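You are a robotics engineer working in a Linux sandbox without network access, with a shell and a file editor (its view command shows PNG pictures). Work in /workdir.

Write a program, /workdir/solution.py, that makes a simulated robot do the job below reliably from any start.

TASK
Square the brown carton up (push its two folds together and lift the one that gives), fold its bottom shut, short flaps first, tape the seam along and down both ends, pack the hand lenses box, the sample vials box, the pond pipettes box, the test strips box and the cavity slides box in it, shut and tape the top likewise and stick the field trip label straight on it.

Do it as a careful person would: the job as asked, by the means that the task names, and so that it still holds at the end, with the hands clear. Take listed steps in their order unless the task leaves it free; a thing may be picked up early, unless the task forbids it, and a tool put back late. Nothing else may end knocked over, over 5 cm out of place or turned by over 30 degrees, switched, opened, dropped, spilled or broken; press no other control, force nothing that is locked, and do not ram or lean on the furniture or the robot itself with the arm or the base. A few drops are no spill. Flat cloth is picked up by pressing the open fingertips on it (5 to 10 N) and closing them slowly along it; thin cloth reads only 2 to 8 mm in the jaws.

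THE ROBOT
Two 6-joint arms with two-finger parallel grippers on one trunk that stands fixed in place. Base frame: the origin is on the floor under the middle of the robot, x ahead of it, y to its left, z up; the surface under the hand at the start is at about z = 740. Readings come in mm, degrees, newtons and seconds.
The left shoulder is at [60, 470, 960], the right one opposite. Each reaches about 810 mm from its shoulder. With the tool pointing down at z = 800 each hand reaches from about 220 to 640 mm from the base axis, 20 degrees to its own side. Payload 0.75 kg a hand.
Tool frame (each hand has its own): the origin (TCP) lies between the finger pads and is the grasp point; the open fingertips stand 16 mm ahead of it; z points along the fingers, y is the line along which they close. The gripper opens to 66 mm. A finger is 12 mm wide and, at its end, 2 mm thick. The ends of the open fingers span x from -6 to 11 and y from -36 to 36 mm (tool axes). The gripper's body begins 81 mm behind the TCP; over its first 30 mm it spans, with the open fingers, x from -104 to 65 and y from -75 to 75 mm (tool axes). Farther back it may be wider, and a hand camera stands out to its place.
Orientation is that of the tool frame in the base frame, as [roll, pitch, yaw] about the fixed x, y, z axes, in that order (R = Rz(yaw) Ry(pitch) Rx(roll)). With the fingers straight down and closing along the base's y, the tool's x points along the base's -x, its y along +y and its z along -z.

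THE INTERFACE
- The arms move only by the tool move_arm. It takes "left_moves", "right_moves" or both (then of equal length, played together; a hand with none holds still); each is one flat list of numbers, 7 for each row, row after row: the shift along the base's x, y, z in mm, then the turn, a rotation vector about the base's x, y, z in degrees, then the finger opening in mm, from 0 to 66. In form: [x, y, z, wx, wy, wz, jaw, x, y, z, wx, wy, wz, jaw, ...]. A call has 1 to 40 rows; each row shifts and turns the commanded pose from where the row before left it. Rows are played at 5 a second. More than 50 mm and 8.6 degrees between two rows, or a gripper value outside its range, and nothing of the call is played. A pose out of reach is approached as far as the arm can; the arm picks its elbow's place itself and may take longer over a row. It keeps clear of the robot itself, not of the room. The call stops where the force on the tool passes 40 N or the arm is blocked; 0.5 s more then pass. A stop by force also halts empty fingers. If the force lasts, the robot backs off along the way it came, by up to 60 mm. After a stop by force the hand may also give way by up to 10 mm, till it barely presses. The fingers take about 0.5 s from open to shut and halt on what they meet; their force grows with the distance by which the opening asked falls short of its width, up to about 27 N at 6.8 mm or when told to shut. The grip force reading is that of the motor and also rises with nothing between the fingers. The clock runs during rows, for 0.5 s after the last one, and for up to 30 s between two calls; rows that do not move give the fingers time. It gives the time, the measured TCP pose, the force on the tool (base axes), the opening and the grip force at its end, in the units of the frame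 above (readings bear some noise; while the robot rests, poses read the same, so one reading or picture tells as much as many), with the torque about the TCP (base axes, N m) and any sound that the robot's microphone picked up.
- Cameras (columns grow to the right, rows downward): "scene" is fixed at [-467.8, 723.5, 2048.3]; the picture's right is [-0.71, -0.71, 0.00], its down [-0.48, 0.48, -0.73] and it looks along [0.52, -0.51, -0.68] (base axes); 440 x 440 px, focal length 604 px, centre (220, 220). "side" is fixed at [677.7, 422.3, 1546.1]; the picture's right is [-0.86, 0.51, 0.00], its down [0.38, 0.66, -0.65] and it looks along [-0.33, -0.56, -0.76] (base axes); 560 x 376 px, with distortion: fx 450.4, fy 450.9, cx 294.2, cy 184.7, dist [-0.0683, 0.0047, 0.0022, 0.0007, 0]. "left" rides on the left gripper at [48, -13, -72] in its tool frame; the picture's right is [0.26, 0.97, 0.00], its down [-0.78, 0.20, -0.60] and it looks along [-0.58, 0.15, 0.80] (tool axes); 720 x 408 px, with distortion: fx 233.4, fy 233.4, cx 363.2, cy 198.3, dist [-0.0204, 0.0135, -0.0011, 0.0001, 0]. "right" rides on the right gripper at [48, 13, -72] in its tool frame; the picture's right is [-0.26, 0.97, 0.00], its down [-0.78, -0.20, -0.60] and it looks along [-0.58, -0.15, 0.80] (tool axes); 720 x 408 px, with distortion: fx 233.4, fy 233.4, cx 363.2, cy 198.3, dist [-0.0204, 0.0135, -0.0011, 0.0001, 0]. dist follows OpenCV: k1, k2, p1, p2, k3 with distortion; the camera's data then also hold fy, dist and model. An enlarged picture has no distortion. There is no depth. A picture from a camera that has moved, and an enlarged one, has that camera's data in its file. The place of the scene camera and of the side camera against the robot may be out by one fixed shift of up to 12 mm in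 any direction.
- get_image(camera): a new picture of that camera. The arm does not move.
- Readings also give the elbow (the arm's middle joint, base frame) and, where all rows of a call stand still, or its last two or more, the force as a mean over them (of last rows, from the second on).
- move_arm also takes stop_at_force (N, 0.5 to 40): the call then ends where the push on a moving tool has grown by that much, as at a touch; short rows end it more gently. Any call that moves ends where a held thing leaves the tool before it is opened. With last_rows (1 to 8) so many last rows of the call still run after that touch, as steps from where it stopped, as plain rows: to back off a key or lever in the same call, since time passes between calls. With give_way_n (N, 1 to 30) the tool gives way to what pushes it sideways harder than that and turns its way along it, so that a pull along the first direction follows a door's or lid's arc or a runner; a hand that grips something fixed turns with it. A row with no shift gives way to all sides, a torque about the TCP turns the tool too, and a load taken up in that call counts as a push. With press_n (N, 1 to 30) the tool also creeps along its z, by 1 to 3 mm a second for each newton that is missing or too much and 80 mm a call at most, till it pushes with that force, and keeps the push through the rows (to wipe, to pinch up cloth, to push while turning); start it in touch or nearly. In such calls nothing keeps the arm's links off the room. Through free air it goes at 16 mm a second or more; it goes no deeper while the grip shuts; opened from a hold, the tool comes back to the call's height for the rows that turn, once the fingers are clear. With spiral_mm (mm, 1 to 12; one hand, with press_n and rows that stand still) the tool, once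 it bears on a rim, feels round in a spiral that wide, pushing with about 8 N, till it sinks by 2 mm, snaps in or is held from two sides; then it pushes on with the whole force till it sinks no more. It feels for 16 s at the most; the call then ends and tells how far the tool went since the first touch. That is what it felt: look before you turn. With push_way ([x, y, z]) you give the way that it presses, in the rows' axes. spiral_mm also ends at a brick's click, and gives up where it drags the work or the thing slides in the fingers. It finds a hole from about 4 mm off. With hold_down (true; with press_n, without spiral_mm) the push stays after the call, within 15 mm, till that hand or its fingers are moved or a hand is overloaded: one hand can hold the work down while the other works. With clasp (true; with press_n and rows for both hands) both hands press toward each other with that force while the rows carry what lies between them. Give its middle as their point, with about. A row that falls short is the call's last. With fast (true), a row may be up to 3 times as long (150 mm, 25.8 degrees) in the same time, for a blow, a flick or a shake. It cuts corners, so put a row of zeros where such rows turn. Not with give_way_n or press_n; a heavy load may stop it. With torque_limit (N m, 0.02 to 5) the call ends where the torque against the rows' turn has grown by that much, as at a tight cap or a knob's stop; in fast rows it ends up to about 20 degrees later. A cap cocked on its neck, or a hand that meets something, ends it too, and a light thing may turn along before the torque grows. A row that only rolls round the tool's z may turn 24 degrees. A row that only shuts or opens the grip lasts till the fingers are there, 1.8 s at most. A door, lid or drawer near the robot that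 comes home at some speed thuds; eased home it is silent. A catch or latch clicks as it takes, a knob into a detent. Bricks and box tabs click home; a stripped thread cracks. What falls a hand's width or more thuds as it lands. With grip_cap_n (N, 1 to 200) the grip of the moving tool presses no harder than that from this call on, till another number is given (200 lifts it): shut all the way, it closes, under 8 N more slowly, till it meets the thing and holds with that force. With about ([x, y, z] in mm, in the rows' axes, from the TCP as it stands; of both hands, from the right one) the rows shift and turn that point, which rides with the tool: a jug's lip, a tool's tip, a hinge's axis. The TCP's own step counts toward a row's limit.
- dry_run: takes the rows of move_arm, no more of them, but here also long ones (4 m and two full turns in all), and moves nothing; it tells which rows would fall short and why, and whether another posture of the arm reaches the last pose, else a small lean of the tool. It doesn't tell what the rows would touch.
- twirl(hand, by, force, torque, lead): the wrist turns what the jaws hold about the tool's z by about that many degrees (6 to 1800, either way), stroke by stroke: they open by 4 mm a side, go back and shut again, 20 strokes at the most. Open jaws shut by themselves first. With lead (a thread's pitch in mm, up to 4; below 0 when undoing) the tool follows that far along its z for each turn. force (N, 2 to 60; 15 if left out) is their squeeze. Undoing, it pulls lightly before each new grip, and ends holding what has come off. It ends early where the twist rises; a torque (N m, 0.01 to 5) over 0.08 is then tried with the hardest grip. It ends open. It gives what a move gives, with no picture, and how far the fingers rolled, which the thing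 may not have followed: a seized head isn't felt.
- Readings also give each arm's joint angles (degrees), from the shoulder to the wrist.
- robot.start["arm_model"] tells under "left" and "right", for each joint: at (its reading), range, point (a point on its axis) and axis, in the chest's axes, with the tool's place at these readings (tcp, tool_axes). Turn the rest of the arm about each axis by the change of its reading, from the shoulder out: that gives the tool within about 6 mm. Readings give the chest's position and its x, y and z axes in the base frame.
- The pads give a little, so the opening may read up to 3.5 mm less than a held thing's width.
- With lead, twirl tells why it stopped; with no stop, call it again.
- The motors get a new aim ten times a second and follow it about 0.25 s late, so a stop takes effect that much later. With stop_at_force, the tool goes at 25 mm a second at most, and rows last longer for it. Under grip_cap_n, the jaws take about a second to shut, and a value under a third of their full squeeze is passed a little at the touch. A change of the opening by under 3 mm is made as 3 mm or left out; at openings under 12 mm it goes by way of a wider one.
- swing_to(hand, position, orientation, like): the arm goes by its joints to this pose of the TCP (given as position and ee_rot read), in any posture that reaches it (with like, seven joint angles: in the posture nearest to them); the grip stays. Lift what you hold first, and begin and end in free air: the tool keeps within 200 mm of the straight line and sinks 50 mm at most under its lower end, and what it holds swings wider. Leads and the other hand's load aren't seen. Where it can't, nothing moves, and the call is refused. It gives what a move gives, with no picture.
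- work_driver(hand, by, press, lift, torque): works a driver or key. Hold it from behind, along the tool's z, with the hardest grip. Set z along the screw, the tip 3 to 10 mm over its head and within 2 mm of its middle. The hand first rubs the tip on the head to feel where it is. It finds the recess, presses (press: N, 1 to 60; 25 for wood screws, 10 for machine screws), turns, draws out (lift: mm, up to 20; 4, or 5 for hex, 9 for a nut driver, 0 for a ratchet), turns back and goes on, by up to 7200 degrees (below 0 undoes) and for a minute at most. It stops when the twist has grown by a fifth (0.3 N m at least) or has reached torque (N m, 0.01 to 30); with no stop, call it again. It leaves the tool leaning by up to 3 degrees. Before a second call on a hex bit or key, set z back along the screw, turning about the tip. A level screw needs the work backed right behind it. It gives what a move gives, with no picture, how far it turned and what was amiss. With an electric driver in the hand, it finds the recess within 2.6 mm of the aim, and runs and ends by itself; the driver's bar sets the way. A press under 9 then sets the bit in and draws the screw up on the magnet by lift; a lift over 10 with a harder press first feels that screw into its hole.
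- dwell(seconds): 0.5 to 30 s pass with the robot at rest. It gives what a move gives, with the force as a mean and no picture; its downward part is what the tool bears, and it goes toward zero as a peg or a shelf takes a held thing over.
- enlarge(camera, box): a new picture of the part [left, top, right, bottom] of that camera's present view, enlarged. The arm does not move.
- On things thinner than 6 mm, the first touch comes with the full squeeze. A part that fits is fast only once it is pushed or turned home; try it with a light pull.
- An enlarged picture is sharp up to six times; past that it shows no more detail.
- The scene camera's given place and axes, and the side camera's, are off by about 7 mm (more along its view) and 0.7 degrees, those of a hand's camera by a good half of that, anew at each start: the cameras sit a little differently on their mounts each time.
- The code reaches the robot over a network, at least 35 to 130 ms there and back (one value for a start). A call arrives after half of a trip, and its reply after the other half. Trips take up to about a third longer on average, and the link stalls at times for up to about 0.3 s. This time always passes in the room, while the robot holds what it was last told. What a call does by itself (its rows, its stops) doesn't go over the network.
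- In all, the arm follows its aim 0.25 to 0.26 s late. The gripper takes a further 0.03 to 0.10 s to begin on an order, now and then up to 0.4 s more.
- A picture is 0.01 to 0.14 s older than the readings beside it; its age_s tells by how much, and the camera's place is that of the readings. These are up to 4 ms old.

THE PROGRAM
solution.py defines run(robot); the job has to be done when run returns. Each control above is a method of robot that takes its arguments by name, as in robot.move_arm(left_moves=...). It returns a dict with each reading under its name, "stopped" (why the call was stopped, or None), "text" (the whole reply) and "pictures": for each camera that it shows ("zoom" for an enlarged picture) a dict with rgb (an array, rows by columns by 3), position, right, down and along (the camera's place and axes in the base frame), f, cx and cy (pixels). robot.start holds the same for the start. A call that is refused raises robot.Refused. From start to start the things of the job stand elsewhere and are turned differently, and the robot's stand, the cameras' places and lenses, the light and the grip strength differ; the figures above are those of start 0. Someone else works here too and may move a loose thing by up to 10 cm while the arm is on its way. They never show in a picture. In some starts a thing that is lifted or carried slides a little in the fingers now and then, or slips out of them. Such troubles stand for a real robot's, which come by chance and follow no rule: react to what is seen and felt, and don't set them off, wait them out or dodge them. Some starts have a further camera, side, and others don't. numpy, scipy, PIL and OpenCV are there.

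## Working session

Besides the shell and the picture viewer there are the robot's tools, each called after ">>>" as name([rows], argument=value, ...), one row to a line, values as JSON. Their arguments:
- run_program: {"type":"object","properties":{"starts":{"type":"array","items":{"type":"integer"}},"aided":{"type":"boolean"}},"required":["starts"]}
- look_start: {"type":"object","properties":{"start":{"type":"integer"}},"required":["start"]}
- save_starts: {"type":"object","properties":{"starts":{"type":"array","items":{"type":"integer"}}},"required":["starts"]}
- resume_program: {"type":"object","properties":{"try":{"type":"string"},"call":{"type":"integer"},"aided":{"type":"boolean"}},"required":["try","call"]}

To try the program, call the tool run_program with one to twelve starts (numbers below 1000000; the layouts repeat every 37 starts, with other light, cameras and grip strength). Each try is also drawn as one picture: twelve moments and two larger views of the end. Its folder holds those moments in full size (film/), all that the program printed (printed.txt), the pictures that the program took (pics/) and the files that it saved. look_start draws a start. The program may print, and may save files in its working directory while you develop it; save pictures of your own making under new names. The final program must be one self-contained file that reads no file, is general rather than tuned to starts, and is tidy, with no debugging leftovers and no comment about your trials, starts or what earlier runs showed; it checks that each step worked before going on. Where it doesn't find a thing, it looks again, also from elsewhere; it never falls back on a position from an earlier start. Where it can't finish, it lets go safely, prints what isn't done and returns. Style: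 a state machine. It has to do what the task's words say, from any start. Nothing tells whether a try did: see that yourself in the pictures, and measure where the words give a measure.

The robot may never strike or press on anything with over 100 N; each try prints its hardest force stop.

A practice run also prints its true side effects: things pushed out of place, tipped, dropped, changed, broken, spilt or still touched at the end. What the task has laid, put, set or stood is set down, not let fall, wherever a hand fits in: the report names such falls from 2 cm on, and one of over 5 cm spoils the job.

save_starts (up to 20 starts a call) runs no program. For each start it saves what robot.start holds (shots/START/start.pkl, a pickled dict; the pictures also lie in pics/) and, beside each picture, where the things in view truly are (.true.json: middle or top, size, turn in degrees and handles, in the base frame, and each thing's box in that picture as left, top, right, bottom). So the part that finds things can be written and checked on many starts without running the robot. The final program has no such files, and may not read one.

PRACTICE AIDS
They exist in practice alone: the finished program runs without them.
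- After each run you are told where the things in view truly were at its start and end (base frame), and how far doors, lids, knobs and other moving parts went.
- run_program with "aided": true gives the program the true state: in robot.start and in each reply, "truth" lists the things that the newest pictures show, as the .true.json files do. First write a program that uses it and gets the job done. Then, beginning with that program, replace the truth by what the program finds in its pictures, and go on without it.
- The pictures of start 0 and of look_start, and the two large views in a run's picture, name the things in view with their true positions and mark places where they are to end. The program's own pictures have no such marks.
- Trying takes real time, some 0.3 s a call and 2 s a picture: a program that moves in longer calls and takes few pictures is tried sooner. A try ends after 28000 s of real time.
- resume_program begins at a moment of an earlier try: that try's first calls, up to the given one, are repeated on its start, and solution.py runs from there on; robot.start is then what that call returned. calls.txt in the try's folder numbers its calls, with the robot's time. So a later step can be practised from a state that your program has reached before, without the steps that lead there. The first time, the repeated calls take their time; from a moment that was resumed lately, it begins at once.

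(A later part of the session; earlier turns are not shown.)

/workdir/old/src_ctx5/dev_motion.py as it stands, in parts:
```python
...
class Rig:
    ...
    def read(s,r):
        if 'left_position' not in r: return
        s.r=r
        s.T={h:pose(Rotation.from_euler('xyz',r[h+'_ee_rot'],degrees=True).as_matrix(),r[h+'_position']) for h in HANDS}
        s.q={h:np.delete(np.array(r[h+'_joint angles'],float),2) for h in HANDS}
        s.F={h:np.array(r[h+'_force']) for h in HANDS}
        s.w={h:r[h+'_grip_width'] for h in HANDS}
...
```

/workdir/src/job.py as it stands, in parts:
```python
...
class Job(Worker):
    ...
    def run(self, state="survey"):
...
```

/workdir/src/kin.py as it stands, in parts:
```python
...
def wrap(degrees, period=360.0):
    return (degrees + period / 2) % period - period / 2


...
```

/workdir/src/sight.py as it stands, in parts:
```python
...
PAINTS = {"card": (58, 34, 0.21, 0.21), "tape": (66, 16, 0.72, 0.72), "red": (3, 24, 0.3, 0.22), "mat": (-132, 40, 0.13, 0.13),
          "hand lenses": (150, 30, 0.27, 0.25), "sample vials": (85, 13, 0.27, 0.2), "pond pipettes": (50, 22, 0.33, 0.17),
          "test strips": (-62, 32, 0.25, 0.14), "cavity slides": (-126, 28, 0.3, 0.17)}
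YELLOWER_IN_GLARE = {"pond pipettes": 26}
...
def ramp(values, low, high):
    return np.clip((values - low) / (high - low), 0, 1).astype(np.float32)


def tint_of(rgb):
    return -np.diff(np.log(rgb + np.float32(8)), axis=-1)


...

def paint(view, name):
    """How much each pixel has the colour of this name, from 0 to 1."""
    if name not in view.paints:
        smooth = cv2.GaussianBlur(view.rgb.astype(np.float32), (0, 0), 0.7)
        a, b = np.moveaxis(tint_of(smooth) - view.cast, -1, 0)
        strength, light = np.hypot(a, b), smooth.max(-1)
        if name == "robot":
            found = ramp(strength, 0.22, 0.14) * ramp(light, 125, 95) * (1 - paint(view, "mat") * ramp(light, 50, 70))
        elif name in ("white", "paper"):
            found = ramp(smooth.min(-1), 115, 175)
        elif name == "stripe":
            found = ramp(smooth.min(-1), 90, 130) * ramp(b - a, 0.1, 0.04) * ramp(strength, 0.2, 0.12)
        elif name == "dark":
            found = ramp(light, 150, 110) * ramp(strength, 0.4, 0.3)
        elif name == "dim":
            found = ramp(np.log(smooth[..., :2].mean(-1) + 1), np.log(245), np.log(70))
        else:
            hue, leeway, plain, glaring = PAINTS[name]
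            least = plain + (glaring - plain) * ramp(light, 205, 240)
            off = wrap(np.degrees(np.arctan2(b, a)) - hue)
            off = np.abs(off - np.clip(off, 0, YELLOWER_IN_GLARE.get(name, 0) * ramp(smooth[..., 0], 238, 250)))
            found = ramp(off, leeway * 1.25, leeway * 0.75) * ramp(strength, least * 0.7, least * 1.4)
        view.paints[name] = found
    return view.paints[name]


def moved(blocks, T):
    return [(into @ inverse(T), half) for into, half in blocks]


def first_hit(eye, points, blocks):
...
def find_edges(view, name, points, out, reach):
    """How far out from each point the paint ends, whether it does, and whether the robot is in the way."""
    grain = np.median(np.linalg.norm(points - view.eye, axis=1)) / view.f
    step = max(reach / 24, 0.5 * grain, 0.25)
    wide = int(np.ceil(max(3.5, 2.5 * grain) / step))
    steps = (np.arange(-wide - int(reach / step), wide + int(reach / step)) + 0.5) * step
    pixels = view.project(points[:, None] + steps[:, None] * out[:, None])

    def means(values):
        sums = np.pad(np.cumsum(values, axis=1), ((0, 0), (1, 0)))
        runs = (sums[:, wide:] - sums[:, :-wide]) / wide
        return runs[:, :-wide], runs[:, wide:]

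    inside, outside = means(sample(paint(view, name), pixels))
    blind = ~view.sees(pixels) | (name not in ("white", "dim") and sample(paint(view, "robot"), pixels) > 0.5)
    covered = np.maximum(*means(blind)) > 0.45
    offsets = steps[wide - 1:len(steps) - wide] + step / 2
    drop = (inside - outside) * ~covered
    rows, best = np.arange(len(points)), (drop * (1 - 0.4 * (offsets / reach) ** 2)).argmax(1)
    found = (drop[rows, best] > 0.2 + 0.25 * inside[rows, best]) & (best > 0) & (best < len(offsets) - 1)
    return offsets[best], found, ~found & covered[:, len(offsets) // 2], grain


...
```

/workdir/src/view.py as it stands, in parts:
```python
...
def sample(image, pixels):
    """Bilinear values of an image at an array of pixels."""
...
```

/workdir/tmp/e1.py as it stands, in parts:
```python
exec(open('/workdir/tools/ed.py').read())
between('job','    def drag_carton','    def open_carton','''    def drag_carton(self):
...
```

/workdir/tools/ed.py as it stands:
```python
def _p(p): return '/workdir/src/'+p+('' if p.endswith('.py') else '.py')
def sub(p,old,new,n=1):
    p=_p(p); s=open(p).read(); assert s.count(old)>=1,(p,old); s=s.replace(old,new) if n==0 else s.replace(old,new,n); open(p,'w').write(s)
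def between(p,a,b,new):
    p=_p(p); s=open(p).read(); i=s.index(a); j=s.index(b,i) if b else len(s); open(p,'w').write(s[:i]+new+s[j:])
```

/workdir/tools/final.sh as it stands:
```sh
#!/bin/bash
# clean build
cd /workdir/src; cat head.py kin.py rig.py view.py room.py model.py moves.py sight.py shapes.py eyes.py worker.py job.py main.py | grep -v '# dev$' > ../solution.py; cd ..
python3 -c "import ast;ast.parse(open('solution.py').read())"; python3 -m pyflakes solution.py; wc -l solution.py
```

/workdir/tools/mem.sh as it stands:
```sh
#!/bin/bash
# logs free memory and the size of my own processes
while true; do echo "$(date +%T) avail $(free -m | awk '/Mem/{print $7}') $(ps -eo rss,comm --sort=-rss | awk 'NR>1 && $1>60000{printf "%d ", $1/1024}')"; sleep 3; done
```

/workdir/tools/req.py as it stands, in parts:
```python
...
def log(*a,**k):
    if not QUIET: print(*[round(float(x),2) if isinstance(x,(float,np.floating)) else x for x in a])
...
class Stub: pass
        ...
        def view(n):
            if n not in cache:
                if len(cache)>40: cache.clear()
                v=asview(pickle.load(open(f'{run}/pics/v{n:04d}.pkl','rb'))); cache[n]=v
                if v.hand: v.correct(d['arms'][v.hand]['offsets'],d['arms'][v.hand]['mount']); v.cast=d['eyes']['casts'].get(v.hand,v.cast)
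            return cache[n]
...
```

```bash
cd /workdir; K=carton,box,gun,label,hang,held,lheld,lat,tape
cat > tmp/rss.py <<'E'
import subprocess,sys,resource,time
t=time.time(); subprocess.run(sys.argv[1:]); print('peak MB',resource.getrusage(resource.RUSAGE_CHILDREN).ru_maxrss//1024,'s',round(time.time()-t),file=sys.stderr)
E
(python3 tmp/rss.py python3 tools/req.py 168_start7400 $K > tmp/r0a.txt &  python3 tmp/rss.py python3 tools/req.py 168_start7433 $K > tmp/r0b.txt; wait)
python3 - <<'E'
exec(open('/workdir/tools/ed.py').read())
s=open('/workdir/src/sight.py').read()
a=s.index('def paint(view, name):'); b=s.index('def moved(blocks')
s=s[:a]+'''def paint(view, name):
    """How much each pixel has the colour of this name, from 0 to 1."""
    smooth = cv2.GaussianBlur(view.rgb.astype(np.float32), (0, 0), 0.7)
    a, b = np.moveaxis(tint_of(smooth) - view.cast.astype(np.float32), -1, 0)
    strength, light = np.hypot(a, b), smooth.max(-1)
    if name == "robot":
        return ramp(strength, 0.22, 0.14) * ramp(light, 125, 95) * (1 - paint(view, "mat") * ramp(light, 50, 70))
    if name in ("white", "paper"):
        return ramp(smooth.min(-1), 115, 175)
    if name == "stripe":
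        return ramp(smooth.min(-1), 90, 130) * ramp(b - a, 0.1, 0.04) * ramp(strength, 0.2, 0.12)
    if name == "dark":
        return ramp(light, 150, 110) * ramp(strength, 0.4, 0.3)
    if name == "dim":
        return ramp(np.log(smooth[..., :2].mean(-1) + 1), np.log(245), np.log(70))
    hue, leeway, plain, glaring = PAINTS[name]
    least = plain + (glaring - plain) * ramp(light, 205, 240)
    off = wrap(np.degrees(np.arctan2(b, a)) - hue)
    off = np.abs(off - np.clip(off, 0, YELLOWER_IN_GLARE.get(name, 0) * ramp(smooth[..., 0], 238, 250)))
    return ramp(off, leeway * 1.25, leeway * 0.75) * ramp(strength, least * 0.7, least * 1.4)


def paint_at(view, name, pixels):
    """A paint's values at an array of pixels. The view keeps the whole picture of it, a byte to a pixel."""
    if name not in view.paints:
        view.paints[name] = np.rint(255 * paint(view, name)).astype(np.uint8)
    return sample(view.paints[name], pixels) / np.float32(255)


'''+s[b:]
s=s.replace('sample(paint(view, name), pixels)','paint_at(view, name, pixels)').replace('sample(paint(view, "robot"), pixels)','paint_at(view, "robot", pixels)')
open('/workdir/src/sight.py','w').write(s)
E
grep -n 'paint(' src/*.py | cut -c1-150
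(python3 tmp/rss.py python3 tools/req.py 168_start7400 $K > tmp/r1a.txt &  python3 tmp/rss.py python3 tools/req.py 168_start7433 $K > tmp/r1b.txt; wait); wc -l tmp/r0?.txt; diff tmp/r0a.txt tmp/r1a.txt | grep -c '^<'; diff tmp/r0a.txt tmp/r1a.txt | grep '^[<>]' | head -16 | cut -c1-170
```

```text
src/sight.py:30:def paint(view, name):
src/sight.py:36:        return ramp(strength, 0.22, 0.14) * ramp(light, 125, 95) * (1 - paint(view, "mat") * ramp(light, 50, 70))
src/sight.py:55:        view.paints[name] = np.rint(255 * paint(view, name)).astype(np.uint8)
  117 tmp/r0a.txt
  126 tmp/r0b.txt
  243 total
86
<    C #32 LRLRLR 2059 0.93 d0.3 ly [ 396.1 -273.   -93.8    2. ] [0 0 0 0] | err [-8.  -2.9 -0.9  0. ] [0 0 0 0] 
<    hand lenses  #32 LRLRLR 769 0.93 d0.5 [574.8  82.  756.   76.2] | err [-3.2 -4.   0.  -0.8] 
>    C #32 LRLRLR 2074 0.93 d0.3 ly [ 396.1 -272.9  -93.9    2. ] [0 0 0 0] | err [-8.1 -2.9 -0.9  0. ] [0 0 0 0] 
>    hand lenses  #32 LRLRLR 771 0.93 d0.5 [574.8  82.  756.   76.2] | err [-3.2 -4.   0.  -0.8] 
<    pond pipette #32 LRLRLR 385 0.93 d0.5 [250.1 158.  754.  159.4] | err [-2.9  2.   0.  -0.6] 
<    test strips  #32 LRLRLR 415 0.92 d0.5 [374.7 168.2 753.   94.5] | err [-2.3  0.2  0.  -0.5] 
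>    pond pipette #32 LRLRLR 386 0.93 d0.5 [250.1 158.  754.  159.5] | err [-2.9  2.   0.  -0.5] 
>    test strips  #32 LRLRLR 417 0.92 d0.5 [374.7 168.2 753.   94.5] | err [-2.3  0.2  0.  -0.5] 
<    field trip l #32 LRLRLR 550 0.48 d0.5 [ 540.3 -131.8  815.7  -90.3] | err [-7.7 -3.8  0.7 -0.3] 
<    pond pipette #42 Lscsi 106 0.99 d0.9 [250.3 158.7 754.  159. ] | err [-0.5  1.4  0.   0. ] 
>    field trip l #32 LRLRLR 548 0.48 d0.5 [ 540.3 -131.8  815.7  -90.3] | err [-7.7 -3.8  0.7 -0.3] 
>    pond pipette #42 Lscsi 106 0.99 d0.9 [250.3 158.7 754.  159.1] | err [-0.5  1.4  0.   0.1] 
<    pond pipette #57 Lscsi 81 0.94 d0.9 [467.2 232.2 754.  -30.6] | err [-0.9  1.6  0.   0.4] 
<    test strips  #61 Lscsi 130 0.92 d0.8 [374.1 168.1 753.   94. ] | err [-0.8  0.9  0.   0. ] 
>    pond pipette #57 Lscsi 81 0.94 d0.9 [467.2 232.2 754.  -30.5] | err [-0.8  1.6  0.   0.5] 
>    test strips  #61 Lscsi 130 0.92 d0.8 [374.1 168.1 753.   94.1] | err [-0.8  0.9  0.   0. ] peak MB 778 s 70
peak MB 778 s 72
peak MB 315 s 79
peak MB 313 s 79
```

```bash
cd /workdir; python3 - <<'E'
import re,numpy as np
for t in 'ab':
    A,B=(open(f'tmp/r{k}{t}.txt').read().splitlines() for k in (0,1)); print(len(A),len(B))
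    for a,b in zip(A,B):
        f=lambda s:[float(x) for x in re.findall(r'-?\d+\.?\d*',(re.findall(r'\[[^\]]*\]',s) or [''])[0])]
        x,y=f(a),f(b)
        if ('NONE' in a)!=('NONE' in b) or len(x)!=len(y) or (x and np.abs(np.subtract(x,y)).max()>0.7): print(a[:150]); print(b[:150])
E
tools/final.sh; cp solution.py old/final_171.py; cp -r src old/src_ctx20a; nohup tools/mem.sh > tmp/mem.txt 2>&1 &
```

```text
117 117
   hang #285 Rscsi 223 0.58 d0.8 [16.5 -1.3  1.4  6.7 -1. ] | true [16.3 -0.8] roller err [ 0.1 -4.4 -1.7]
   hang #285 Rscsi 245 0.64 d0.8 [16.6 -1.1  0.5  6.8 -0.4] | true [16.3 -0.8] roller err [-0.7 -3.5 -1.3]
126 126
   C #216 LRscsi 287 0.76 d0.9 bo [ 324.5 -151.   -88.2   88.4] [ -3   4 105  98] | err [ 2.6 -1.8  0.1  0.6] [ -2   1 104 106] 
   C #216 LRscsi 300 0.80 d0.9 bo [ 323.2 -150.4  -88.3   88.8] [ -3   3 106  98] | err [ 1.3 -1.2  0.1  1. ] [ -2   1 104 106] 
2808 solution.py
python3.13: No module named pyflakes
```

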